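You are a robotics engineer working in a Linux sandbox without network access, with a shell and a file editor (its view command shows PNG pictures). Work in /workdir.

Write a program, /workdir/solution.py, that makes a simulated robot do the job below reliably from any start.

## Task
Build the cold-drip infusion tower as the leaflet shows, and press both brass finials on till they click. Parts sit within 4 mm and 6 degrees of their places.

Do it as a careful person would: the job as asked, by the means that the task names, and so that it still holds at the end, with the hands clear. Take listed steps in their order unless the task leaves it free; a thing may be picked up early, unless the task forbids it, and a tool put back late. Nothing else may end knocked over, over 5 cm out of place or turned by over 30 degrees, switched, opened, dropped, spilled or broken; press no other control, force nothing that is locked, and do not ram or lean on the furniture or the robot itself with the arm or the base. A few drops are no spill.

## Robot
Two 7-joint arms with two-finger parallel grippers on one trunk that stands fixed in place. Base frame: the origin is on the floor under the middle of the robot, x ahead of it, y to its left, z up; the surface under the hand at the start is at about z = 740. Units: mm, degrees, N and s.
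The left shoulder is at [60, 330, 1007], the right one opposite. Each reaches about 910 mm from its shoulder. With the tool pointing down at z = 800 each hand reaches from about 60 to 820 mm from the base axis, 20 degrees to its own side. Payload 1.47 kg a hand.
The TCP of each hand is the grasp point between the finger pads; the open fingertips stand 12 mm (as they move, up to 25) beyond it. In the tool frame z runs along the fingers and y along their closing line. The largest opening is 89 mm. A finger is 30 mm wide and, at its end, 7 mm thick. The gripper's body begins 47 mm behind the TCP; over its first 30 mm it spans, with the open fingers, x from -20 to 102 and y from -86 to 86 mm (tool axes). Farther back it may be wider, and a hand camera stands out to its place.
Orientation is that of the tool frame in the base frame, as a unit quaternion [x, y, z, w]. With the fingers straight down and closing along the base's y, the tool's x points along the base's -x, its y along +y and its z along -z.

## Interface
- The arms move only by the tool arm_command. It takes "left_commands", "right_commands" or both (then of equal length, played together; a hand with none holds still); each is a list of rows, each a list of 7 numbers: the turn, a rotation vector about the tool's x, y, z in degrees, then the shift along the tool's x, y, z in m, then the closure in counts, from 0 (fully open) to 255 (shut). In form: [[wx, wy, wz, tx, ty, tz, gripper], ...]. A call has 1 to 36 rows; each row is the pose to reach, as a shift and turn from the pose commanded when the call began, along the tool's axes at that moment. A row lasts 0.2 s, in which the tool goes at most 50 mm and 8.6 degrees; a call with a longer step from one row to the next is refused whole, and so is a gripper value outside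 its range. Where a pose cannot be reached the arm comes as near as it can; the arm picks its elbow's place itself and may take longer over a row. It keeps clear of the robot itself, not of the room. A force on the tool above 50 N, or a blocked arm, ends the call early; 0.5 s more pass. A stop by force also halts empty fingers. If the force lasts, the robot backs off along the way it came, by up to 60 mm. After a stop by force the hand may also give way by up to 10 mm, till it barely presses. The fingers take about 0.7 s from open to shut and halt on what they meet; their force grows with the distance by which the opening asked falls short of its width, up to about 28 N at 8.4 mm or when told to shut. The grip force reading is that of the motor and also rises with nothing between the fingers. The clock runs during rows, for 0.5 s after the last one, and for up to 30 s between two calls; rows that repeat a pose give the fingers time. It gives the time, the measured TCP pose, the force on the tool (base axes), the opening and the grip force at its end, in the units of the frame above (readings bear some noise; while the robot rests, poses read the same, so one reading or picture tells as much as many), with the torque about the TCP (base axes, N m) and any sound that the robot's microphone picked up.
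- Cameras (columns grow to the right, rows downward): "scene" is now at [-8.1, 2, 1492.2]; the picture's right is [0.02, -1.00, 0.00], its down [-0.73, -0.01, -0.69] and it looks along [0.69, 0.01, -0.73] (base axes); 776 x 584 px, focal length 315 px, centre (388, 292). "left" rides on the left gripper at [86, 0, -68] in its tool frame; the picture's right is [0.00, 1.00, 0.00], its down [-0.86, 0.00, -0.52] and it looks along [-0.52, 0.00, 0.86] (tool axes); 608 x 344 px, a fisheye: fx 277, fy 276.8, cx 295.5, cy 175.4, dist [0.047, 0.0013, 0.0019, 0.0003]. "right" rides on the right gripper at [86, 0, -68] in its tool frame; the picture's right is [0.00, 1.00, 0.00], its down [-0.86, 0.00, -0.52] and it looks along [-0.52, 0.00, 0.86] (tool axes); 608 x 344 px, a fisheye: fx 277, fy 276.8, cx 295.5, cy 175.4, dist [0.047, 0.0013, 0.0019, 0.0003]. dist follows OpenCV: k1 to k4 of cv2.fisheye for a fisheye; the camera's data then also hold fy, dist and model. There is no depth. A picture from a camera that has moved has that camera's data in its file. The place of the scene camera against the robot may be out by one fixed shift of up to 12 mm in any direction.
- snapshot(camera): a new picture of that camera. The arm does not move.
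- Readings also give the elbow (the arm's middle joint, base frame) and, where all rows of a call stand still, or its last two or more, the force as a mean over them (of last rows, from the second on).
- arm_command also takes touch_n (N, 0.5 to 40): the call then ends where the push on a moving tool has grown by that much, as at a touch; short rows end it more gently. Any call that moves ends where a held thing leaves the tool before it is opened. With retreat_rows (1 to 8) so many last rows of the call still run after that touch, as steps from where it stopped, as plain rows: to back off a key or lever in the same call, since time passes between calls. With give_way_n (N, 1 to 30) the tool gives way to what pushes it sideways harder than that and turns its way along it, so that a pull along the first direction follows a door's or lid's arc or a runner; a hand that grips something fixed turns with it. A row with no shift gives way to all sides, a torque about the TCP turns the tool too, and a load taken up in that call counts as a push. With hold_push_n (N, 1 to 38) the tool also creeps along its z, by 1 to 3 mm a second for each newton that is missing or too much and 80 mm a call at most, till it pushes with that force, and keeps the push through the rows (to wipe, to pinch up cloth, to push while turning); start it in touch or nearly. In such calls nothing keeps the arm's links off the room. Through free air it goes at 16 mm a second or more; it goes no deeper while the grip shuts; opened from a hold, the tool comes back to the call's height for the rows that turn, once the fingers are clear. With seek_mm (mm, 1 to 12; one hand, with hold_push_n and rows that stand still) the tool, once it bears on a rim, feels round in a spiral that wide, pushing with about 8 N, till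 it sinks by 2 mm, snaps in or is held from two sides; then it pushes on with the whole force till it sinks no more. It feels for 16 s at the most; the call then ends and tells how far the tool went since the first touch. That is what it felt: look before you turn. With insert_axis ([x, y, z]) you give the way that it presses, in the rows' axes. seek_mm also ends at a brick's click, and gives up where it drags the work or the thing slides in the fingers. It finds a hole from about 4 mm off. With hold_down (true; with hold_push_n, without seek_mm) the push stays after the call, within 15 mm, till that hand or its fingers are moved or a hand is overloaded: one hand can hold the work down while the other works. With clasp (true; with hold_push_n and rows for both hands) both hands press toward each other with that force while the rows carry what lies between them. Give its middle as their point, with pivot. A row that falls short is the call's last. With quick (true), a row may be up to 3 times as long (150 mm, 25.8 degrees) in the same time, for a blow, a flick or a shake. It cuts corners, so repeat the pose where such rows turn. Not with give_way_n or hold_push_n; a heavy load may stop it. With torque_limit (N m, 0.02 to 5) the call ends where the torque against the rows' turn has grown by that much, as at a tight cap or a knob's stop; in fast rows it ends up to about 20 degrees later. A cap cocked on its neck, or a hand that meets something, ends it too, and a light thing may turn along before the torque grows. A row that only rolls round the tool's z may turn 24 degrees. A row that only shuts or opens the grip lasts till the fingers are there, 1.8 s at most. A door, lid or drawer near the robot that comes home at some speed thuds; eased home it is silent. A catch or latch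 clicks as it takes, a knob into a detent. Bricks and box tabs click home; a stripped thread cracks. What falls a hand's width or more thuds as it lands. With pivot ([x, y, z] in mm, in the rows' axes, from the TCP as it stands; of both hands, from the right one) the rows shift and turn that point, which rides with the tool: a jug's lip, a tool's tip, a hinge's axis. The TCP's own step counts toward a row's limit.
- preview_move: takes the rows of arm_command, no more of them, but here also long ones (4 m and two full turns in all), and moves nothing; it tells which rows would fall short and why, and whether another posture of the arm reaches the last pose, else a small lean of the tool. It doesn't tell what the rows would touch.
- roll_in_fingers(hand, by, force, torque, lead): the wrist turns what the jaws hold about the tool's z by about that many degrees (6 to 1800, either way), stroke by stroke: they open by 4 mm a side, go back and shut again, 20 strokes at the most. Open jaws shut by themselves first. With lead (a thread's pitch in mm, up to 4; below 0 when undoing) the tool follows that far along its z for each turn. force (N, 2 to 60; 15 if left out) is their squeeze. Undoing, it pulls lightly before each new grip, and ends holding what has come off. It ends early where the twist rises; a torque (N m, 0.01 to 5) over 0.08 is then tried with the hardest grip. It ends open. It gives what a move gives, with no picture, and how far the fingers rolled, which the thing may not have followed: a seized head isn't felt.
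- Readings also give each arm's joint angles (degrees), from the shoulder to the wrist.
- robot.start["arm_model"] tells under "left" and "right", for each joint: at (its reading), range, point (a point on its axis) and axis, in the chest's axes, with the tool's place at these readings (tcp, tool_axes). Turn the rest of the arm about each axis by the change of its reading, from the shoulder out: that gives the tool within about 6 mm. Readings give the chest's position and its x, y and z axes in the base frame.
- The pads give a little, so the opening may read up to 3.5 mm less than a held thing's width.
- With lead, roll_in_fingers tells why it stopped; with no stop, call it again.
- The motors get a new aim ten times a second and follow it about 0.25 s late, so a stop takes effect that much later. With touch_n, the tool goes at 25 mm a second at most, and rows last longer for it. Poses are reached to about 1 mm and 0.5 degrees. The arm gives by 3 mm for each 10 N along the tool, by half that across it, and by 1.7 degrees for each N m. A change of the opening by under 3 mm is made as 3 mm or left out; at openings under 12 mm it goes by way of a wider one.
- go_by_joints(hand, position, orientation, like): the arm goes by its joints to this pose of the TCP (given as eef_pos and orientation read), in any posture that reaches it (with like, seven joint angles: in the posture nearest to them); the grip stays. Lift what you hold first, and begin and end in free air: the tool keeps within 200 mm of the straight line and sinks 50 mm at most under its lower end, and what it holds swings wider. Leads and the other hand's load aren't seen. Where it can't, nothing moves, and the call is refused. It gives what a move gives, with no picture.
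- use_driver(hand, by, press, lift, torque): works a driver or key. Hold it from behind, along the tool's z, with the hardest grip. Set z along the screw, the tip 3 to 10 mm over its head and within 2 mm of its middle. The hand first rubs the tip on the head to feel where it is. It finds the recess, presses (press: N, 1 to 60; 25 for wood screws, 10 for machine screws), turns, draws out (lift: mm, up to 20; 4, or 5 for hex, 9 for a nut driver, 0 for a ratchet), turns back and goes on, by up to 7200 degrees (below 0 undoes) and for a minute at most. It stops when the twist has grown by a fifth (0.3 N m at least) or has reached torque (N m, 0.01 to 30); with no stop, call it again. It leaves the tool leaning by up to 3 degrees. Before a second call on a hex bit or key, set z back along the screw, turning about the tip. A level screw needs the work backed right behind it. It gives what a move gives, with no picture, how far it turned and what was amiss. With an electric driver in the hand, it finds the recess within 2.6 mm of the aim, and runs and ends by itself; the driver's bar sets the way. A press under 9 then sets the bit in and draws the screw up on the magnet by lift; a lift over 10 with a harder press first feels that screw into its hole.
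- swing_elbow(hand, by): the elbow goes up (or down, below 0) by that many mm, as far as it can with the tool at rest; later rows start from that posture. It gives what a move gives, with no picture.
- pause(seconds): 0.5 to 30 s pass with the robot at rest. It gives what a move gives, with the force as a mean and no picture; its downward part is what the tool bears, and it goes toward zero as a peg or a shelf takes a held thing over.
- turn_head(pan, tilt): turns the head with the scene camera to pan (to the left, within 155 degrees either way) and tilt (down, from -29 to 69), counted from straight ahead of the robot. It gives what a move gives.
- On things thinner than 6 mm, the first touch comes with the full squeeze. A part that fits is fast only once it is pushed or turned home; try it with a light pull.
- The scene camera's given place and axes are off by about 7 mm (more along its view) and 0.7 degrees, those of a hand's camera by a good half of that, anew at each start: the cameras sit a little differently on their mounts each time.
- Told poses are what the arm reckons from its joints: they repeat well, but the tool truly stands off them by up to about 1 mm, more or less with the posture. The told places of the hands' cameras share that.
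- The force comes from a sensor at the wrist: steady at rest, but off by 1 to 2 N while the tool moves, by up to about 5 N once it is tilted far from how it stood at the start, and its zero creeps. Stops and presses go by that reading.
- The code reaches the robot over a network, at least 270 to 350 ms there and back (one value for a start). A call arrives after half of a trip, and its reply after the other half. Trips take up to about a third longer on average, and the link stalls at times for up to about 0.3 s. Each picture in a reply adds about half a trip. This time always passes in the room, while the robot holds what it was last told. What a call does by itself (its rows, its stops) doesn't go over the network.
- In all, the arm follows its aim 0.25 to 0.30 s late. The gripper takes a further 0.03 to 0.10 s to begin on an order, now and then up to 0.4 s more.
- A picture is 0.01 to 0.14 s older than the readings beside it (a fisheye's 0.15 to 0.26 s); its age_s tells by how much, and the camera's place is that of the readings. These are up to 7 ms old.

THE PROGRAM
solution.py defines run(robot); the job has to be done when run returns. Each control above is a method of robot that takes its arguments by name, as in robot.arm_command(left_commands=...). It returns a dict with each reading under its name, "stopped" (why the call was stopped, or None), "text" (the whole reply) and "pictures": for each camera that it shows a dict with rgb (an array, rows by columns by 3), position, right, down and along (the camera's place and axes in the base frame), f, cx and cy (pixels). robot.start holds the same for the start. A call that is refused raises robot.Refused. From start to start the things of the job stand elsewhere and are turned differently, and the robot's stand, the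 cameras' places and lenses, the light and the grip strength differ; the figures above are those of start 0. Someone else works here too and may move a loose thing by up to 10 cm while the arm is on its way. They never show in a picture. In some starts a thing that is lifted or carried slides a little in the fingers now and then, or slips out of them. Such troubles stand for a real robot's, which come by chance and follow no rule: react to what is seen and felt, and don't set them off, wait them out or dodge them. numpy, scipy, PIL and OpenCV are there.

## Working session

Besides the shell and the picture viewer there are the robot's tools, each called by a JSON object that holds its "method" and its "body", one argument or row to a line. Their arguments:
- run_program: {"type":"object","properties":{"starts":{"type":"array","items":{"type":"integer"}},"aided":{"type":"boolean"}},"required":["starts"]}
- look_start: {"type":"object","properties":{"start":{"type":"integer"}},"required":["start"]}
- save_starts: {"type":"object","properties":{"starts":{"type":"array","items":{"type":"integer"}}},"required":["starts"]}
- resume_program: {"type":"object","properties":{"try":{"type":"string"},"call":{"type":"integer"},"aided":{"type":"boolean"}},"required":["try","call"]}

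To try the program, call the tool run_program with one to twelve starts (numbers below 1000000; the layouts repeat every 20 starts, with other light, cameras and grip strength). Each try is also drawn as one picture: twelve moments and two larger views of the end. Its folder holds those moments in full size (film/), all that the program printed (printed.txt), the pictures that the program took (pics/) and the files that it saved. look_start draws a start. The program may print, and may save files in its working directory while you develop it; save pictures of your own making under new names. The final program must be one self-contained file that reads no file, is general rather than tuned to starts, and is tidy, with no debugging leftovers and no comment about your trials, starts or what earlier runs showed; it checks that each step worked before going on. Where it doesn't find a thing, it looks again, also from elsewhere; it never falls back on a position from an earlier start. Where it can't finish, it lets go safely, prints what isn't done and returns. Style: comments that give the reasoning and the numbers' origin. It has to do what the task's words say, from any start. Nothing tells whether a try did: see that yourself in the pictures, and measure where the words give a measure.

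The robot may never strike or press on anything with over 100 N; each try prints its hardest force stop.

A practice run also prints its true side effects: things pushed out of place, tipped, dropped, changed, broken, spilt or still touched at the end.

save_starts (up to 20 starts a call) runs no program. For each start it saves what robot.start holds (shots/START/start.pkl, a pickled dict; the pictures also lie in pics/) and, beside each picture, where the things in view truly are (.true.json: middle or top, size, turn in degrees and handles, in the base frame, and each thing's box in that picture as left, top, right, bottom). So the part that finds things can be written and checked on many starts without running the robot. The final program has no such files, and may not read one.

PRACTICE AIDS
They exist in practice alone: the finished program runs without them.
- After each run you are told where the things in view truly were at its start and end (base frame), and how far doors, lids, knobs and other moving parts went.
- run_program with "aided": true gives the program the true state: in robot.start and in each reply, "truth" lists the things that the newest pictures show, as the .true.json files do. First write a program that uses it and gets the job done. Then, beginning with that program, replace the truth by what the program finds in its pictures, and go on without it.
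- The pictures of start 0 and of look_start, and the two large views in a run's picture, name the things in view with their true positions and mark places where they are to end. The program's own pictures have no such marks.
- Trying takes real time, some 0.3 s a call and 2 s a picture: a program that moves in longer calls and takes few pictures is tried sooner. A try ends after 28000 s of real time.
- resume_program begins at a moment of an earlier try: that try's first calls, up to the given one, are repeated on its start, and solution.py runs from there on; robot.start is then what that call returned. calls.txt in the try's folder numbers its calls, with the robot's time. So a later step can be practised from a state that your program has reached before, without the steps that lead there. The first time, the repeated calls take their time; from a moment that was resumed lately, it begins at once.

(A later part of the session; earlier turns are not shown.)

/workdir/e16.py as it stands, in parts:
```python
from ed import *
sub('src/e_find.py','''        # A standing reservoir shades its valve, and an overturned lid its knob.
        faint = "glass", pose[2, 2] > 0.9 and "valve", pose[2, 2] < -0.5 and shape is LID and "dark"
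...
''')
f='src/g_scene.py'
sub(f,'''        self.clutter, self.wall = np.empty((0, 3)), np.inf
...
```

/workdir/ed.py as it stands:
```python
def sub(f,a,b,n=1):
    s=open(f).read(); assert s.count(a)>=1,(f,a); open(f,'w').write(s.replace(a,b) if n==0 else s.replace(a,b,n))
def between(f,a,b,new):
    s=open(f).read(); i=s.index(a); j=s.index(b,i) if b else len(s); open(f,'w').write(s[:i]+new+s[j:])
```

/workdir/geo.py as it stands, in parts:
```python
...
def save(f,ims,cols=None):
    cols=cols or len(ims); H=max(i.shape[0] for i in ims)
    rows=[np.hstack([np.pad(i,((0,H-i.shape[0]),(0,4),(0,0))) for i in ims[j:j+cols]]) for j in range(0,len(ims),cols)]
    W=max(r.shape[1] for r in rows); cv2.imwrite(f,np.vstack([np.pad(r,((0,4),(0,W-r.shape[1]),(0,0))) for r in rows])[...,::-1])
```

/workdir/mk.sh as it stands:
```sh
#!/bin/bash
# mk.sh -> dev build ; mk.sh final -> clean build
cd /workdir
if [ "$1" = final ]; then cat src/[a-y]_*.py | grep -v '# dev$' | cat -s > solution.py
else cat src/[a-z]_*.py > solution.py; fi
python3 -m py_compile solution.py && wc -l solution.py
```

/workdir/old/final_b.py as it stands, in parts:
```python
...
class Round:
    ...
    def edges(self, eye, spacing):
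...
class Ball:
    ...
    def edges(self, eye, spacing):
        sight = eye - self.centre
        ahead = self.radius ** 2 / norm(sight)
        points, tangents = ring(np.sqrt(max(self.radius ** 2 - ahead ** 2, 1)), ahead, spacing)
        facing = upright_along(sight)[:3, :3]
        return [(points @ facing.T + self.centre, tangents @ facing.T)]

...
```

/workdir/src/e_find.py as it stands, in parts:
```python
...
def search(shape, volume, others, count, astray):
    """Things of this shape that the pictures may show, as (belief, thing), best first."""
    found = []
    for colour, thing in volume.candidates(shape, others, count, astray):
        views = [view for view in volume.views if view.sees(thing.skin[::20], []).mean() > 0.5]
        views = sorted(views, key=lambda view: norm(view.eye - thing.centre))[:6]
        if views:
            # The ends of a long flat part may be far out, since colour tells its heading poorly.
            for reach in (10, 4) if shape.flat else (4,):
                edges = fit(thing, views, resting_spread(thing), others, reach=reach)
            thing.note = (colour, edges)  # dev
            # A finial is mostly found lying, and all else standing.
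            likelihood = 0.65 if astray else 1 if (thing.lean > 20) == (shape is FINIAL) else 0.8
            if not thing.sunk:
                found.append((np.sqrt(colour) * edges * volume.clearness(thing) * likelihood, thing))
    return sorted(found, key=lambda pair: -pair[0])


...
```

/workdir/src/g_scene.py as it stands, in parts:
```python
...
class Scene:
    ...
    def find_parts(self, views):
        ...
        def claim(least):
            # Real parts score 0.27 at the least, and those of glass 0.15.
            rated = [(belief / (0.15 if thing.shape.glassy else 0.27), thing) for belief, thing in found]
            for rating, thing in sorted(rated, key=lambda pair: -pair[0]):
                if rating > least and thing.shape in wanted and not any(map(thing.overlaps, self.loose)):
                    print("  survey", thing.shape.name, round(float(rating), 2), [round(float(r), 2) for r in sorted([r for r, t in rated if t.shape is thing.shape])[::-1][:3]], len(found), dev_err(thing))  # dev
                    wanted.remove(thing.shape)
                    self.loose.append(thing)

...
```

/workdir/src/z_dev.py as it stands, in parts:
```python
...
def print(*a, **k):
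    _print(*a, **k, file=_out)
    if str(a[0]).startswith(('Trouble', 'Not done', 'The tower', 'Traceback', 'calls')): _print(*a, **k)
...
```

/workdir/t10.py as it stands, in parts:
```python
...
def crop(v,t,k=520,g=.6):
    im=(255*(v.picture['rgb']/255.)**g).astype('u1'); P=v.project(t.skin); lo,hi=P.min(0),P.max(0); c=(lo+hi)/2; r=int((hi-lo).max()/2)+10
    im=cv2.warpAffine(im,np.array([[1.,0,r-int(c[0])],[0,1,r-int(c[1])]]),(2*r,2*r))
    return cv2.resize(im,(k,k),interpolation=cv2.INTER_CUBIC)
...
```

{"method": "run_program", "body": {
  "starts": [272,273,274,275,276,277,278,279,280,281,282,283],
  "aided": false
}}

```text
start 272: the program ran to its end; ended at 915 s after 416 calls; force stops 0; side effects: none; picture: runs/039_start272/film.png
truly, at the start (base frame, mm): tower base middle [403.0, -29.0, 753.0], turned -88.0 degrees; long post middle [534.0, 321.0, 832.0], turned -101.0 degrees; short post middle [515.0, 223.0, 801.0], turned -101.0 degrees; ring shelf middle [290.0, 192.0, 746.0], turned -101.0 degrees; long post middle [524.0, 272.0, 832.0], turned -101.0 degrees; short post middle [505.0, 174.0, 801.0], turned -101.0 degrees; ring shelf middle [413.0, 187.0, 746.0], turned -90.0 degrees; infusion chamber middle [481.0, -249.0, 808.0], turned -84.0 degrees; steel filter middle [273.0, -157.0, 783.0], turned 11.0 degrees; drip reservoir middle [277.0, -384.0, 785.0], turned 106.0 degrees; wooden lid middle [296.0, -251.0, 753.0], turned -109.0 degrees; catch flask middle [261.0, 40.0, 773.0], turned -137.0 degrees; brass finial middle [360.0, -170.0, 751.0], turned 143.0 degrees; brass finial middle [506.0, -30.0, 751.0], turned -143.0 degrees; glassware holder middle [486.0, -294.0, 757.0], turned -84.0 degrees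; post holder middle [519.0, 248.0, 753.0], turned -101.0 degrees
truly, at the end (base frame, mm): tower base middle [403.0, -29.0, 753.0], turned -88.0 degrees; long post middle [401.0, 35.0, 832.0], turned 156.0 degrees; short post middle [406.0, -93.0, 947.0], turned -139.0 degrees; ring shelf middle [403.0, -30.0, 978.0], turned -88.0 degrees; long post middle [406.0, -93.0, 832.0], turned -160.0 degrees; short post middle [401.0, 35.0, 947.0], turned -114.0 degrees; ring shelf middle [404.0, -29.0, 894.0], turned -88.0 degrees; infusion chamber middle [405.0, -29.0, 876.0], turned -70.0 degrees; steel filter middle [404.0, -28.0, 889.0], turned 43.0 degrees; drip reservoir middle [403.0, -29.0, 981.0], turned -175.0 degrees; wooden lid middle [403.0, -29.0, 1032.0], turned -77.0 degrees; catch flask middle [403.0, -29.0, 790.0], turned 165.0 degrees; brass finial middle [406.0, -93.0, 1001.0], turned 93.0 degrees; brass finial middle [401.0, 35.0, 1001.0], turned -58.0 degrees
Trouble: the ring shelf has slipped out of the fingers.
Trouble: the infusion chamber has slipped out of the fingers.
The tower is built.

start 273: the program ran to its end; ended at 619 s after 300 calls; force stops 0; side effects: none; picture: runs/039_start273/film.png
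truly, at the start (base frame, mm): tower base middle [618.0, 10.0, 753.0], turned -90.0 degrees; long post middle [748.0, 381.0, 832.0], turned -83.0 degrees; short post middle [760.0, 282.0, 801.0], turned -83.0 degrees; ring shelf middle [474.0, 225.0, 746.0], turned -112.0 degrees; long post middle [754.0, 331.0, 832.0], turned -83.0 degrees; short post middle [766.0, 232.0, 801.0], turned -83.0 degrees; ring shelf middle [625.0, 260.0, 746.0], turned 70.0 degrees; infusion chamber middle [728.0, -222.0, 808.0], turned -78.0 degrees; steel filter middle [581.0, -140.0, 783.0], turned -84.0 degrees; drip reservoir middle [760.0, 14.0, 784.0], turned 63.0 degrees; wooden lid middle [485.0, -347.0, 753.0], turned 155.0 degrees; catch flask middle [476.0, -241.0, 773.0], turned 53.0 degrees; brass finial middle [513.0, -106.0, 751.0], turned -130.0 degrees; brass finial middle [713.0, -102.0, 751.0], turned 59.0 degrees; glassware holder middle [737.0, -266.0, 757.0], turned -78.0 degrees; anise extract bottle middle [508.0, -500.0, 784.0], turned -96.0 degrees
truly, at the end (base frame, mm): tower base middle [618.0, 10.0, 753.0], turned -90.0 degrees; long post middle [618.0, -54.0, 832.0], turned -128.0 degrees; short post middle [618.0, 74.0, 947.0], turned -53.0 degrees; ring shelf middle [618.0, 10.0, 894.0], turned -90.0 degrees; long post middle [618.0, 74.0, 832.0], turned -49.0 degrees; short post middle [618.0, -54.0, 947.0], turned -113.0 degrees; ring shelf middle [618.0, 10.0, 978.0], turned 90.0 degrees; infusion chamber middle [618.0, 10.0, 876.0], turned -32.0 degrees; steel filter middle [618.0, 11.0, 889.0], turned -13.0 degrees; drip reservoir middle [617.0, 11.0, 981.0], turned -12.0 degrees; wooden lid middle [618.0, 10.0, 1032.0], turned -101.0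 degrees; catch flask middle [619.0, 10.0, 790.0], turned 37.0 degrees; brass finial middle [618.0, -54.0, 1001.0], turned -166.0 degrees; brass finial middle [618.0, 74.0, 1001.0], turned 61.0 degrees
The tower is built.

start 274: the program ran to its end; ended at 578 s after 281 calls; force stops 0; side effects: none; picture: runs/039_start274/film.png
truly, at the start (base frame, mm): tower base middle [528.0, 6.0, 753.0], turned -74.0 degrees; long post middle [691.0, 292.0, 832.0], turned -91.0 degrees; short post middle [689.0, 192.0, 801.0], turned -91.0 degrees; ring shelf middle [417.0, 249.0, 746.0], turned -151.0 degrees; long post middle [690.0, 242.0, 832.0], turned -91.0 degrees; short post middle [688.0, 142.0, 801.0], turned -91.0 degrees; ring shelf middle [576.0, 264.0, 746.0], turned -89.0 degrees; infusion chamber middle [707.0, -160.0, 808.0], turned -106.0 degrees; steel filter middle [604.0, -384.0, 783.0], turned -73.0 degrees; drip reservoir middle [488.0, -175.0, 784.0], turned -54.0 degrees; wooden lid middle [402.0, -274.0, 753.0], turned 114.0 degrees; catch flask middle [484.0, -416.0, 773.0], turned -110.0 degrees; brass finial middle [406.0, -131.0, 751.0], turned -108.0 degrees; brass finial middle [573.0, -251.0, 751.0], turned 3.0 degrees; post holder middle [689.0, 217.0, 753.0], turned -91.0 degrees; glassware holder middle [694.0, -203.0, 757.0], turned -106.0 degrees
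truly, at the end (base frame, mm): tower base middle [528.0, 6.0, 753.0], turned -74.0 degrees; long post middle [546.0, -56.0, 832.0], turned -136.0 degrees; short post middle [546.0, -56.0, 947.0], turned -121.0 degrees; ring shelf middle [528.0, 6.0, 978.0], turned 106.0 degrees; long post middle [511.0, 67.0, 832.0], turned -44.0 degrees; short post middle [511.0, 67.0, 947.0], turned -45.0 degrees; ring shelf middle [529.0, 6.0, 894.0], turned -74.0 degrees; infusion chamber middle [529.0, 6.0, 876.0], turned -91.0 degrees; steel filter middle [528.0, 6.0, 889.0], turned -28.0 degrees; drip reservoir middle [528.0, 6.0, 981.0], turned -38.0 degrees; wooden lid middle [528.0, 5.0, 1032.0], turned 122.0 degrees; catch flask middle [529.0, 6.0, 790.0], turned -81.0 degrees; brass finial middle [546.0, -56.0, 1001.0], turned -149.0 degrees; brass finial middle [511.0, 67.0, 1001.0], turned 76.0 degrees
The tower is built.

start 275: the program ran to its end; ended at 696 s after 339 calls; force stops 0; side effects: none; picture: runs/039_start275/film.png
truly, at the start (base frame, mm): tower base middle [582.0, -52.0, 753.0], turned 86.0 degrees; long post middle [582.0, 335.0, 832.0], turned -89.0 degrees; short post middle [584.0, 235.0, 801.0], turned -89.0 degrees; ring shelf middle [343.0, 150.0, 746.0], turned -102.0 degrees; long post middle [583.0, 285.0, 832.0], turned -89.0 degrees; short post middle [585.0, 185.0, 801.0], turned -89.0 degrees; ring shelf middle [478.0, 188.0, 746.0], turned -105.0 degrees; infusion chamber middle [574.0, -284.0, 808.0], turned -95.0 degrees; steel filter middle [323.0, -136.0, 783.0], turned -120.0 degrees; drip reservoir middle [563.0, -482.0, 769.0], turned -4.0 degrees; wooden lid middle [347.0, -416.0, 753.0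], turned -115.0 degrees; catch flask middle [392.0, -269.0, 773.0], turned -119.0 degrees; brass finial middle [393.0, -104.0, 751.0], turned -172.0 degrees; brass finial middle [443.0, -191.0, 751.0], turned -175.0 degrees; glassware holder middle [570.0, -329.0, 757.0], turned -95.0 degrees; post holder middle [584.0, 260.0, 753.0], turned -89.0 degrees
truly, at the end (base frame, mm): tower base middle [582.0, -52.0, 753.0], turned 86.0 degrees; long post middle [578.0, -115.0, 833.0], turned -138.0 degrees; short post middle [578.0, -115.0, 947.0], turned -122.0 degrees; ring shelf middle [582.0, -52.0, 894.0], turned -94.0 degrees; long post middle [587.0, 12.0, 832.0], turned -47.0 degrees; short post middle [587.0, 11.0, 947.0], turned -47.0 degrees; ring shelf middle [583.0, -52.0, 978.0], turned -94.0 degrees; infusion chamber middle [582.0, -52.0, 876.0], turned -70.0 degrees; steel filter middle [582.0, -52.0, 889.0], turned -95.0 degrees; drip reservoir middle [583.0, -52.0, 981.0], turned 60.0 degrees; wooden lid middle [583.0, -52.0, 1032.0], turned 61.0 degrees; catch flask middle [583.0, -52.0, 790.0], turned -92.0 degrees; brass finial middle [587.0, 11.0, 1001.0], turned 42.0 degrees; brass finial middle [578.0, -115.0, 1001.0], turned -154.0 degrees
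Trouble: the ring shelf does not show where it stood.
The tower is built.

start 276: the program ran to its end; ended at 697 s after 329 calls; force stops 0; side effects: none; picture: runs/039_start276/film.png
truly, at the start (base frame, mm): tower base middle [373.0, -41.0, 753.0], turned 178.0 degrees; long post middle [598.0, 257.0, 832.0], turned -95.0 degrees; short post middle [590.0, 158.0, 801.0], turned -95.0 degrees; ring shelf middle [317.0, 209.0, 746.0], turned -44.0 degrees; long post middle [594.0, 208.0, 832.0], turned -95.0 degrees; short post middle [585.0, 108.0, 801.0], turned -95.0 degrees; ring shelf middle [475.0, 343.0, 746.0], turned -82.0 degrees; infusion chamber middle [583.0, -278.0, 808.0], turned -95.0 degrees; steel filter middle [568.0, -6.0, 783.0], turned 100.0 degrees; drip reservoir middle [560.0, -97.0, 784.0], turned 3.0 degrees; wooden lid middle [428.0, -370.0, 753.0], turned -52.0 degrees; catch flask middle [369.0, -257.0, 773.0], turned 147.0 degrees; brass finial middle [406.0, 62.0, 751.0], turned 11.0 degrees; brass finial middle [640.0, -120.0, 751.0], turned -57.0 degrees; post holder middle [592.0, 183.0, 753.0], turned -95.0 degrees; glassware holder middle [579.0, -323.0, 757.0], turned -95.0 degrees
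truly, at the end (base frame, mm): tower base middle [373.0, -41.0, 753.0], turned 178.0 degrees; long post middle [309.0, -39.0, 832.0], turned -141.0 degrees; short post middle [309.0, -39.0, 947.0], turned -81.0 degrees; ring shelf middle [373.0, -41.0, 894.0], turned -2.0 degrees; long post middle [437.0, -44.0, 832.0], turned -66.0 degrees; short post middle [437.0, -44.0, 947.0], turned -112.0 degrees; ring shelf middle [373.0, -42.0, 978.0], turned -2.0 degrees; infusion chamber middle [373.0, -40.0, 876.0], turned -52.0 degrees; steel filter middle [374.0, -40.0, 889.0], turned 98.0 degrees; drip reservoir middle [373.0, -42.0, 981.0], turned 11.0 degrees; wooden lid middle [373.0, -42.0, 1032.0], turned 6.0 degrees; catch flask middle [373.0, -42.0, 790.0], turned 160.0 degrees; brass finial middle [309.0, -39.0, 1001.0], turned -166.0 degrees; brass finial middle [437.0, -44.0, 1001.0], turned -47.0 degrees
The tower is built.

start 277: the program ran to its end; ended at 598 s after 284 calls; force stops 0; side effects: none; picture: runs/039_start277/film.png
truly, at the start (base frame, mm): tower base middle [688.0, -56.0, 753.0], turned -56.0 degrees; long post middle [760.0, 251.0, 832.0], turned -96.0 degrees; short post middle [750.0, 151.0, 801.0], turned -96.0 degrees; ring shelf middle [445.0, 207.0, 746.0], turned -90.0 degrees; long post middle [755.0, 201.0, 832.0], turned -96.0 degrees; short post middle [745.0, 102.0, 801.0], turned -96.0 degrees; ring shelf middle [607.0, 168.0, 746.0], turned 42.0 degrees; infusion chamber middle [735.0, -277.0, 808.0], turned -83.0 degrees; steel filter middle [458.0, 32.0, 783.0], turned -51.0 degrees; drip reservoir middle [517.0, -68.0, 785.0], turned -115.0 degrees; wooden lid middle [558.0, -431.0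, 753.0], turned -72.0 degrees; catch flask middle [527.0, -311.0, 773.0], turned -135.0 degrees; brass finial middle [445.0, 95.0, 751.0], turned -38.0 degrees; brass finial middle [456.0, -309.0, 751.0], turned 176.0 degrees
truly, at the end (base frame, mm): tower base middle [688.0, -56.0, 753.0], turned -56.0 degrees; long post middle [724.0, -110.0, 832.0], turned -121.0 degrees; short post middle [653.0, -3.0, 947.0], turned -43.0 degrees; ring shelf middle [688.0, -56.0, 894.0], turned -56.0 degrees; long post middle [653.0, -3.0, 832.0], turned -61.0 degrees; short post middle [724.0, -110.0, 947.0], turned -122.0 degrees; ring shelf middle [688.0, -56.0, 978.0], turned -56.0 degrees; infusion chamber middle [689.0, -56.0, 876.0], turned -64.0 degrees; steel filter middle [690.0, -56.0, 889.0], turned -63.0 degrees; drip reservoir middle [688.0, -56.0, 981.0], turned -97.0 degrees; wooden lid middle [689.0, -56.0, 1032.0], turned -99.0 degrees; catch flask middle [689.0, -57.0, 790.0], turned -101.0 degrees; brass finial middle [653.0, -3.0, 1001.0], turned -12.0 degrees; brass finial middle [724.0, -110.0, 1001.0], turned 170.0 degrees
The tower is built.

start 278: the program ran to its end; ended at 614 s after 298 calls; force stops 0; side effects: none; picture: runs/039_start278/film.png
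truly, at the start (base frame, mm): tower base middle [562.0, -112.0, 753.0], turned 175.0 degrees; long post middle [707.0, 305.0, 832.0], turned -90.0 degrees; short post middle [708.0, 205.0, 801.0], turned -90.0 degrees; ring shelf middle [476.0, 113.0, 746.0], turned -30.0 degrees; long post middle [707.0, 255.0, 832.0], turned -90.0 degrees; short post middle [708.0, 155.0, 801.0], turned -90.0 degrees; ring shelf middle [600.0, 320.0, 746.0], turned 77.0 degrees; infusion chamber middle [685.0, -238.0, 808.0], turned -92.0 degrees; steel filter middle [708.0, 49.0, 783.0], turned -75.0 degrees; drip reservoir middle [615.0, -412.0, 784.0], turned 170.0 degrees; wooden lid middle [566.0, -263.0, 753.0], turned 119.0 degrees; catch flask middle [440.0, -425.0, 773.0], turned -13.0 degrees; brass finial middle [478.0, -236.0, 751.0], turned -33.0 degrees; brass finial middle [703.0, -146.0, 751.0], turned 55.0 degrees; post holder middle [708.0, 230.0, 753.0], turned -90.0 degrees; glassware holder middle [683.0, -283.0, 757.0], turned -92.0 degrees
truly, at the end (base frame, mm): tower base middle [562.0, -112.0, 753.0], turned 175.0 degrees; long post middle [626.0, -118.0, 832.0], turned -140.0 degrees; short post middle [499.0, -107.0, 947.0], turned -64.0 degrees; ring shelf middle [562.0, -112.0, 894.0], turned -5.0 degrees; long post middle [499.0, -107.0, 832.0], turned -65.0 degrees; short post middle [626.0, -118.0, 947.0], turned -139.0 degrees; ring shelf middle [562.0, -112.0, 978.0], turned -6.0 degrees; infusion chamber middle [563.0, -113.0, 876.0], turned -82.0 degrees; steel filter middle [564.0, -112.0, 889.0], turned -95.0 degrees; drip reservoir middle [562.0, -112.0, 981.0], turned -167.0 degrees; wooden lid middle [562.0, -112.0, 1032.0],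 turned 128.0 degrees; catch flask middle [563.0, -112.0, 790.0], turned 27.0 degrees; brass finial middle [499.0, -107.0, 1001.0], turned 24.0 degrees; brass finial middle [626.0, -118.0, 1001.0], turned -170.0 degrees
The tower is built.

start 279: the program ran to its end; ended at 593 s after 287 calls; force stops 0; side effects: none; picture: runs/039_start279/film.png
truly, at the start (base frame, mm): tower base middle [518.0, 29.0, 753.0], turned -37.0 degrees; long post middle [656.0, 360.0, 832.0], turned -98.0 degrees; short post middle [643.0, 261.0, 801.0], turned -98.0 degrees; ring shelf middle [370.0, 307.0, 746.0], turned -88.0 degrees; long post middle [650.0, 310.0, 832.0], turned -98.0 degrees; short post middle [636.0, 211.0, 801.0], turned -98.0 degrees; ring shelf middle [542.0, 359.0, 746.0], turned 84.0 degrees; infusion chamber middle [618.0, -140.0, 808.0], turned -90.0 degrees; steel filter middle [516.0, -120.0, 783.0], turned 168.0 degrees; drip reservoir middle [424.0, -193.0, 784.0], turned -77.0 degrees; wooden lid middle [527.0, -331.0, 753.0], turned -51.0 degrees; catch flask middle [348.0, -70.0, 773.0], turned 73.0 degrees; brass finial middle [544.0, 189.0, 751.0], turned -70.0 degrees; brass finial middle [361.0, 26.0, 751.0], turned -159.0 degrees; glassware holder middle [618.0, -185.0, 757.0], turned -90.0 degrees; post holder middle [646.0, 285.0, 753.0], turned -98.0 degrees
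truly, at the end (base frame, mm): tower base middle [518.0, 29.0, 753.0], turned -37.0 degrees; long post middle [467.0, 68.0, 832.0], turned 165.0 degrees; short post middle [467.0, 67.0, 947.0], turned -59.0 degrees; ring shelf middle [518.0, 29.0, 978.0], turned -37.0 degrees; long post middle [569.0, -10.0, 832.0], turned -135.0 degrees; short post middle [569.0, -9.0, 947.0], turned -119.0 degrees; ring shelf middle [518.0, 29.0, 894.0], turned -37.0 degrees; infusion chamber middle [519.0, 30.0, 876.0], turned -66.0 degrees; steel filter middle [518.0, 30.0, 889.0], turned 177.0 degrees; drip reservoir middle [518.0, 29.0, 981.0], turned -54.0 degrees; wooden lid middle [518.0, 29.0, 1032.0], turned -13.0 degrees; catch flask middle [517.0, 28.0, 790.0], turned 110.0 degrees; brass finial middle [569.0, -9.0, 1001.0], turned 143.0 degrees; brass finial middle [467.0, 67.0, 1001.0], turned 83.0 degrees
The tower is built.

start 280: the program ran to its end; ended at 586 s after 284 calls; force stops 0; side effects: none; picture: runs/039_start280/film.png
truly, at the start (base frame, mm): tower base middle [564.0, -40.0, 753.0], turned -88.0 degrees; long post middle [679.0, 235.0, 832.0], turned -83.0 degrees; short post middle [690.0, 136.0, 801.0], turned -83.0 degrees; ring shelf middle [425.0, 235.0, 746.0], turned -80.0 degrees; long post middle [684.0, 186.0, 832.0], turned -83.0 degrees; short post middle [696.0, 86.0, 801.0], turned -83.0 degrees; ring shelf middle [568.0, 363.0, 746.0], turned -77.0 degrees; infusion chamber middle [685.0, -231.0, 808.0], turned -91.0 degrees; steel filter middle [581.0, -188.0, 783.0], turned -160.0 degrees; drip reservoir middle [706.0, -7.0, 784.0], turned -15.0 degrees; wooden lid middle [560.0, -276.0, 753.0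], turned 81.0 degrees; catch flask middle [453.0, -246.0, 773.0], turned -146.0 degrees; brass finial middle [406.0, -27.0, 751.0], turned -162.0 degrees; brass finial middle [559.0, 135.0, 751.0], turned 170.0 degrees; post holder middle [687.0, 161.0, 753.0], turned -83.0 degrees
truly, at the end (base frame, mm): tower base middle [564.0, -40.0, 753.0], turned -88.0 degrees; long post middle [566.0, -104.0, 832.0], turned -112.0 degrees; short post middle [566.0, -104.0, 947.0], turned -52.0 degrees; ring shelf middle [564.0, -40.0, 894.0], turned -88.0 degrees; long post middle [562.0, 24.0, 832.0], turned -52.0 degrees; short post middle [562.0, 24.0, 947.0], turned -37.0 degrees; ring shelf middle [564.0, -40.0, 978.0], turned 92.0 degrees; infusion chamber middle [564.0, -40.0, 876.0], turned -74.0 degrees; steel filter middle [564.0, -39.0, 889.0], turned -173.0 degrees; drip reservoir middle [564.0, -41.0, 981.0], turned 32.0 degrees; wooden lid middle [565.0, -41.0, 1032.0], turned 98.0 degrees; catch flask middle [564.0, -40.0, 790.0], turned -115.0 degrees; brass finial middle [562.0, 24.0, 1001.0], turned 47.0 degrees; brass finial middle [566.0, -104.0, 1001.0], turned 106.0 degrees
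The tower is built.

start 281: the program ran to its end; ended at 607 s after 299 calls; force stops 0; side effects: none; picture: runs/039_start281/film.png
truly, at the start (base frame, mm): tower base middle [577.0, -6.0, 753.0], turned -85.0 degrees; long post middle [678.0, 357.0, 832.0], turned -91.0 degrees; short post middle [676.0, 257.0, 801.0], turned -91.0 degrees; ring shelf middle [420.0, 287.0, 746.0], turned 93.0 degrees; long post middle [677.0, 307.0, 832.0], turned -91.0 degrees; short post middle [675.0, 207.0, 801.0], turned -91.0 degrees; ring shelf middle [559.0, 216.0, 746.0], turned -96.0 degrees; infusion chamber middle [653.0, -179.0, 808.0], turned -128.0 degrees; steel filter middle [374.0, 117.0, 783.0], turned -6.0 degrees; drip reservoir middle [778.0, -306.0, 785.0], turned -159.0 degrees; wooden lid middle [427.0, -2.0, 753.0], turned -67.0 degrees; catch flask middle [441.0, -284.0, 773.0], turned 145.0 degrees; brass finial middle [443.0, 110.0, 751.0], turned 0.0 degrees; brass finial middle [682.0, 36.0, 751.0], turned 19.0 degrees; glassware holder middle [626.0, -215.0, 757.0], turned -128.0 degrees; anise extract bottle middle [458.0, -500.0, 784.0], turned -96.0 degrees
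truly, at the end (base frame, mm): tower base middle [577.0, -6.0, 753.0], turned -85.0 degrees; long post middle [582.0, -70.0, 832.0], turned -131.0 degrees; short post middle [582.0, -70.0, 947.0], turned -116.0 degrees; ring shelf middle [577.0, -7.0, 978.0], turned 94.0 degrees; long post middle [572.0, 58.0, 832.0], turned -41.0 degrees; short post middle [572.0, 57.0, 947.0], turned -41.0 degrees; ring shelf middle [578.0, -6.0, 894.0], turned -85.0 degrees; infusion chamber middle [578.0, -7.0, 876.0], turned -109.0 degrees; steel filter middle [578.0, -8.0, 889.0], turned -17.0 degrees; drip reservoir middle [578.0, -7.0, 981.0], turned -125.0 degrees; wooden lid middle [578.0, -7.0, 1032.0], turned -62.0 degrees; catch flask middle [577.0, -7.0, 790.0], turned 180.0 degrees; brass finial middle [572.0, 57.0, 1001.0], turned -27.0 degrees; brass finial middle [582.0, -70.0, 1001.0], turned 124.0 degrees
The tower is built.

start 282: the program ran to its end; ended at 584 s after 285 calls; force stops 0; side effects: none; picture: runs/039_start282/film.png
truly, at the start (base frame, mm): tower base middle [502.0, -28.0, 753.0], turned 99.0 degrees; long post middle [629.0, 336.0, 832.0], turned -98.0 degrees; short post middle [614.0, 237.0, 801.0], turned -98.0 degrees; ring shelf middle [359.0, 211.0, 746.0], turned -89.0 degrees; long post middle [621.0, 287.0, 832.0], turned -98.0 degrees; short post middle [607.0, 188.0, 801.0], turned -98.0 degrees; ring shelf middle [518.0, 181.0, 746.0], turned -90.0 degrees; infusion chamber middle [618.0, -240.0, 808.0], turned -90.0 degrees; steel filter middle [510.0, -259.0, 783.0], turned 5.0 degrees; drip reservoir middle [728.0, -337.0, 784.0], turned -14.0 degrees; wooden lid middle [478.0, -350.0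, 753.0], turned 136.0 degrees; catch flask middle [430.0, -226.0, 773.0], turned 84.0 degrees; brass finial middle [375.0, -303.0, 751.0], turned 157.0 degrees; brass finial middle [390.0, 61.0, 751.0], turned -39.0 degrees; post holder middle [618.0, 262.0, 753.0], turned -98.0 degrees; glassware holder middle [618.0, -285.0, 757.0], turned -90.0 degrees
truly, at the end (base frame, mm): tower base middle [502.0, -28.0, 753.0], turned 99.0 degrees; long post middle [512.0, -91.0, 832.0], turned -154.0 degrees; short post middle [513.0, -91.0, 947.0], turned -134.0 degrees; ring shelf middle [502.0, -28.0, 894.0], turned -81.0 degrees; long post middle [492.0, 35.0, 832.0], turned 165.0 degrees; short post middle [492.0, 36.0, 947.0], turned -55.0 degrees; ring shelf middle [502.0, -28.0, 978.0], turned -81.0 degrees; infusion chamber middle [502.0, -28.0, 876.0], turned -62.0 degrees; steel filter middle [501.0, -29.0, 889.0], turned 13.0 degrees; drip reservoir middle [502.0, -28.0, 981.0], turned 26.0 degrees; wooden lid middle [503.0, -29.0, 1032.0], turned 175.0 degrees; catch flask middle [502.0, -28.0, 790.0], turned 93.0 degrees; brass finial middle [513.0, -91.0, 1001.0], turned 103.0 degrees; brass finial middle [492.0, 36.0, 1001.0], turned -35.0 degrees
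The tower is built.

start 283: the program ran to its end; ended at 603 s after 285 calls; force stops 0; side effects: none; picture: runs/039_start283/film.png
truly, at the start (base frame, mm): tower base middle [557.0, 48.0, 753.0], turned 179.0 degrees; long post middle [688.0, 309.0, 832.0], turned -98.0 degrees; short post middle [674.0, 210.0, 801.0], turned -98.0 degrees; ring shelf middle [429.0, 329.0, 746.0], turned -93.0 degrees; long post middle [681.0, 259.0, 832.0], turned -98.0 degrees; short post middle [667.0, 160.0, 801.0], turned -98.0 degrees; ring shelf middle [622.0, 447.0, 746.0], turned -55.0 degrees; infusion chamber middle [608.0, -133.0, 808.0], turned -86.0 degrees; steel filter middle [701.0, 66.0, 783.0], turned 77.0 degrees; drip reservoir middle [855.0, -90.0, 784.0], turned -127.0 degrees; wooden lid middle [417.0, -221.0, 753.0], turned 116.0 degrees; catch flask middle [482.0, -119.0, 773.0], turned 161.0 degrees; brass finial middle [401.0, 102.0, 751.0], turned -77.0 degrees; brass finial middle [395.0, -64.0, 751.0], turned -10.0 degrees; post holder middle [677.0, 234.0, 753.0], turned -98.0 degrees; glassware holder middle [611.0, -178.0, 757.0], turned -86.0 degrees
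truly, at the end (base frame, mm): tower base middle [557.0, 48.0, 753.0], turned 179.0 degrees; long post middle [621.0, 47.0, 832.0], turned 170.0 degrees; short post middle [494.0, 49.0, 947.0], turned -115.0 degrees; ring shelf middle [558.0, 47.0, 978.0], turned 179.0 degrees; long post middle [493.0, 49.0, 833.0], turned -114.0 degrees; short post middle [621.0, 47.0, 947.0], turned -54.0 degrees; ring shelf middle [557.0, 48.0, 894.0], turned 179.0 degrees; infusion chamber middle [558.0, 47.0, 876.0], turned -72.0 degrees; steel filter middle [558.0, 47.0, 889.0], turned 76.0 degrees; drip reservoir middle [558.0, 47.0, 981.0], turned -83.0 degrees; wooden lid middle [558.0, 46.0, 1032.0], turned 145.0 degrees; catch flask middle [557.0, 47.0, 790.0], turned -155.0 degrees; brass finial middle [621.0, 47.0, 1001.0], turned -16.0 degrees; brass finial middle [494.0, 49.0, 1001.0], turned 149.0 degrees
The tower is built.
```

```bash
cd /workdir; cmp solution.py old/final_b.py && echo same; ls runs/039_start272 runs/039_start272/film; for d in runs/039_*; do echo $d $(tr '\n' '|' < $d/printed.txt | cut -c1-200); done; head -5 runs/039_start272/calls.txt | cut -c1-250; grep -il "snap\|click" runs/039_start272/*.txt
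```

```text
same
runs/039_start272:
calls.txt
film
film.png
pics
printed.txt
solution.py

runs/039_start272/film:
00_0s.png
01_22s.png
02_48s.png
03_126s.png
04_158s.png
05_216s.png
06_268s.png
07_338s.png
08_441s.png
09_623s.png
10_775s.png
11_915s.png
runs/039_start272 Trouble: the ring shelf has slipped out of the fingers.|Trouble: the infusion chamber has slipped out of the fingers.|The tower is built.|
runs/039_start273 The tower is built.|
runs/039_start274 The tower is built.|
runs/039_start275 Trouble: the ring shelf does not show where it stood.|The tower is built.|
runs/039_start276 The tower is built.|
runs/039_start277 The tower is built.|
runs/039_start278 The tower is built.|
runs/039_start279 The tower is built.|
runs/039_start280 The tower is built.|
runs/039_start281 The tower is built.|
runs/039_start282 The tower is built.|
runs/039_start283 The tower is built.|
1 4.0 s go_by_joints
2 5.9 s go_by_joints
3 6.2 s snapshot
4 8.6 s go_by_joints
5 9.0 s snapshot
runs/039_start272/calls.txt
```

View /workdir/runs/039_start272/film.png

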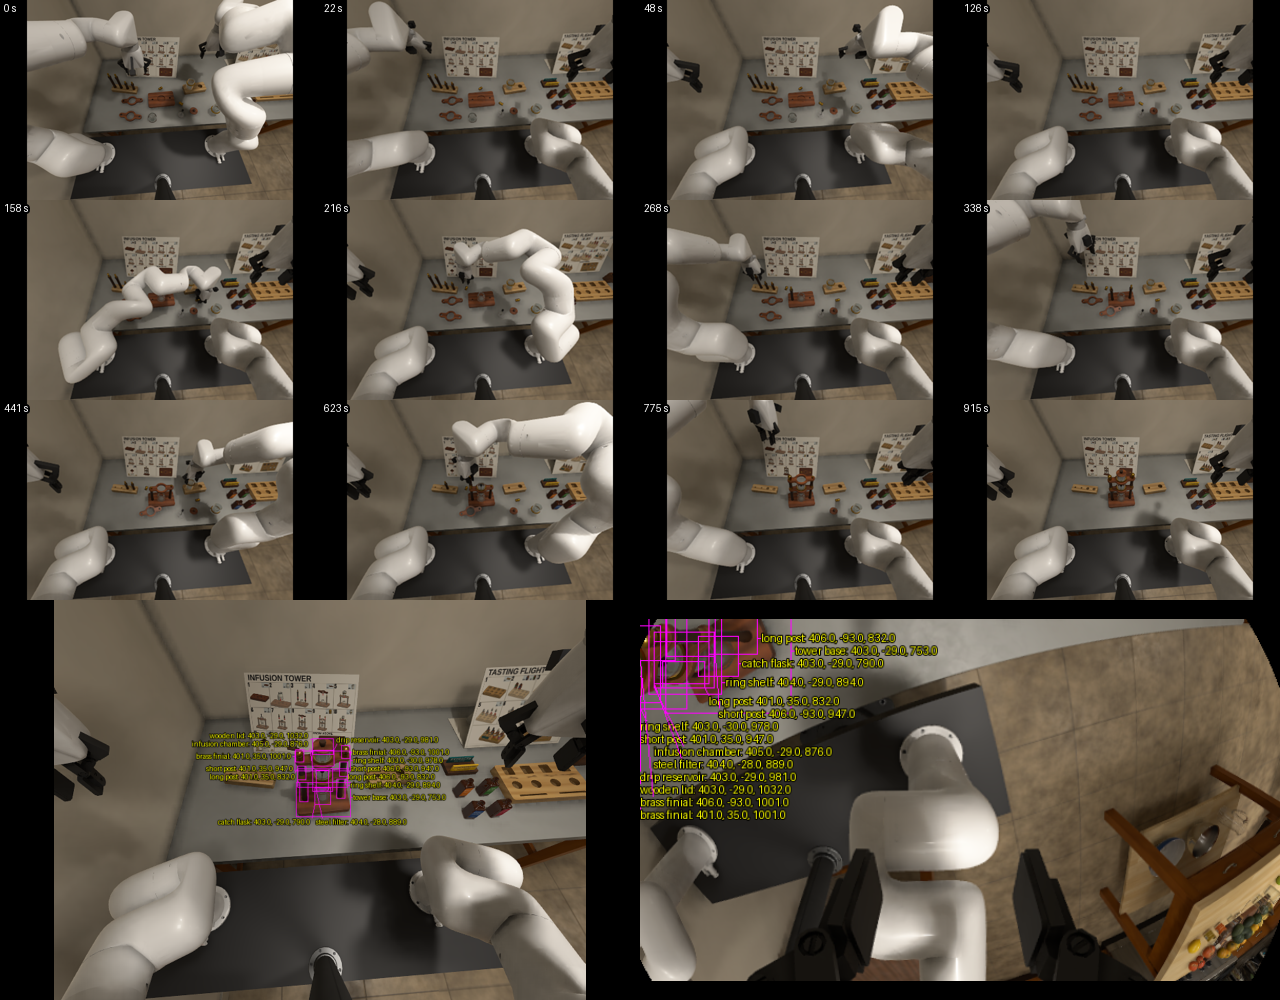

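```bash
cd /workdir; python3 - <<'E'
import glob
from PIL import Image, ImageDraw
out=Image.new('RGB',(1600,1200))
for k,d in enumerate(sorted(glob.glob('runs/039_*'))):
    im=Image.open(sorted(glob.glob(d+'/film/*.png'))[-1]); w,h=im.size
    c=im.crop((int(w*.28),int(h*.12),int(w*.72),int(h*.12)+int(w*.44))).resize((400,400),Image.LANCZOS)
    ImageDraw.Draw(c).text((4,4),d[-3:],fill='yellow'); out.paste(c,(k%4*400,k//4*400))
out.save('v/ends039.png'); print(w,h)
E
grep -i "snap\b\|heard\|stop" runs/039_start272/calls.txt | head
```

```text
640 400
```

View /workdir/v/ends039.png

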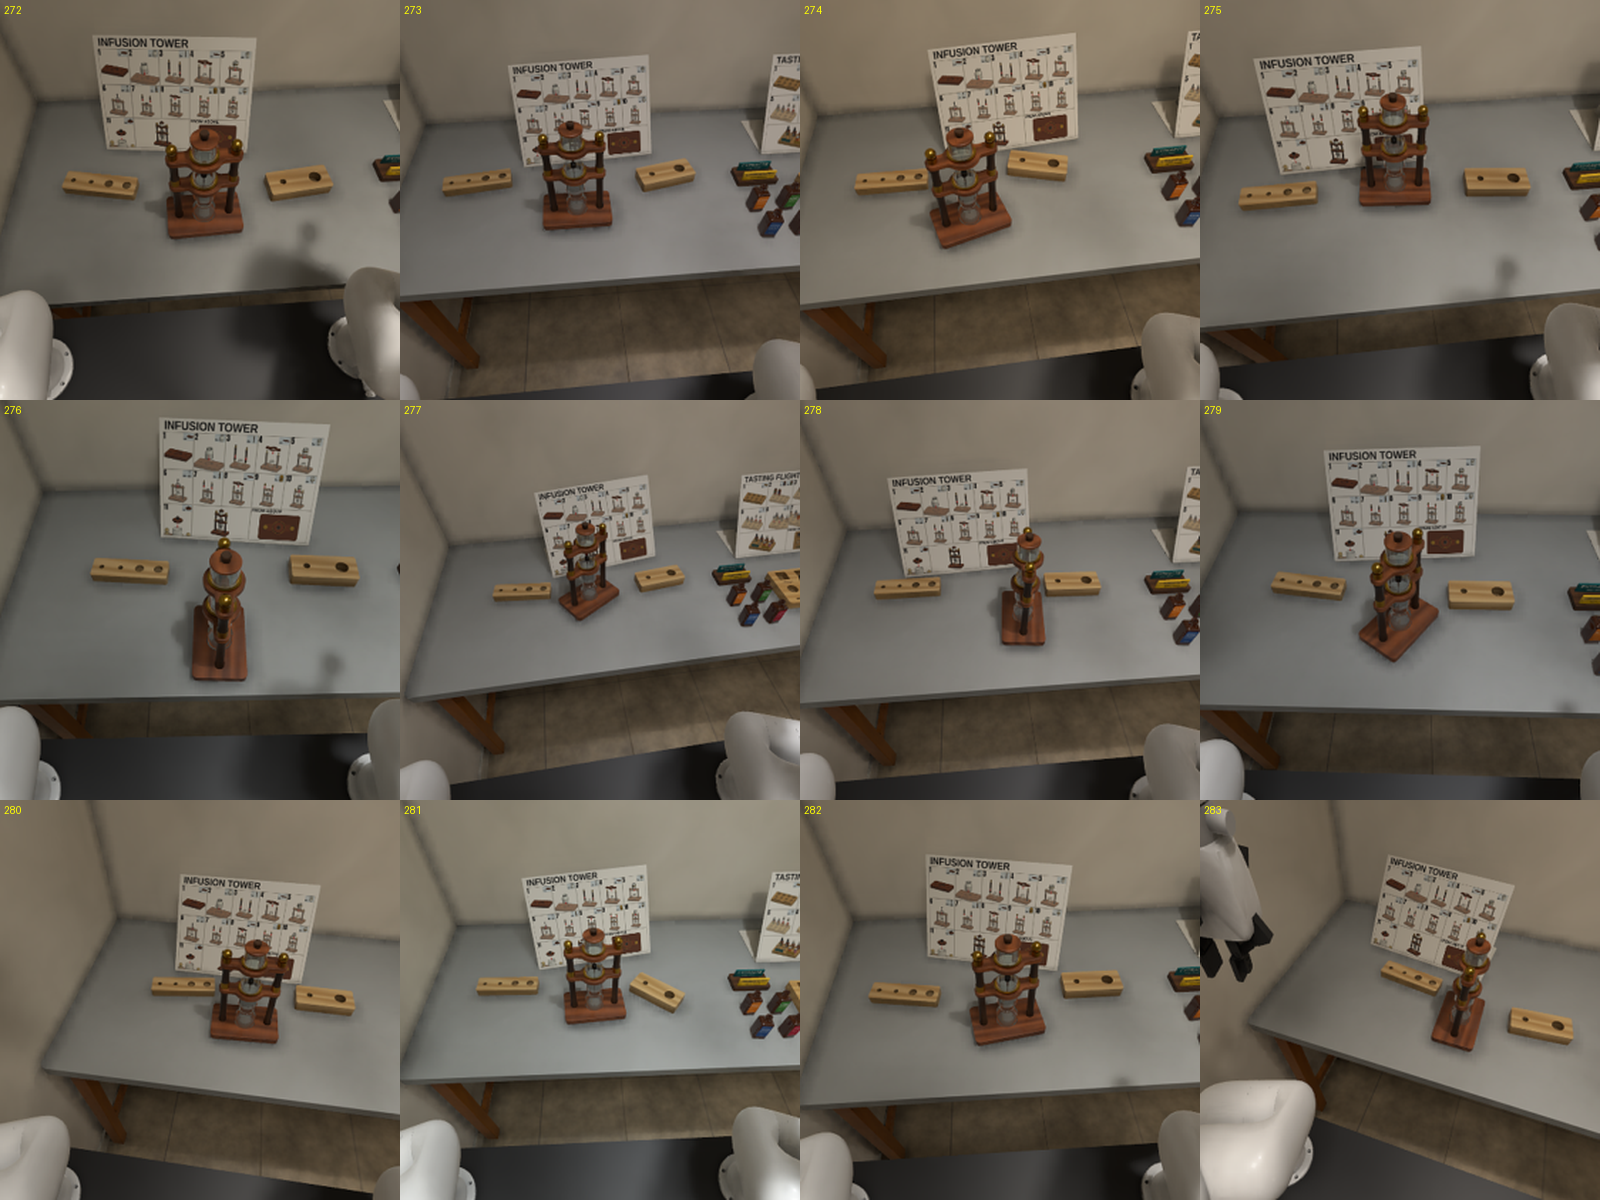

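```bash
cd /workdir; python3 - <<'E'
from ed import *
sub('src/g_scene.py','# Real parts score 0.27 at the least, and those of glass 0.15.','# A rating of 1 is the least that counts as plain to see; glass shows less colour and fewer edges.')
sub('src/e_find.py','# A finial is mostly found lying, and all else standing.','# The finials are laid out lying, and all else standing.')
E
rm -rf v/drop_*; echo "LID LID LID FINIAL FINIAL FILTER FILTER CHAMBER RESERVOIR RESERVOIR SHORT_POST LONG_POST" > drop.txt; ./mk.sh
```

```text
2146 solution.py
```

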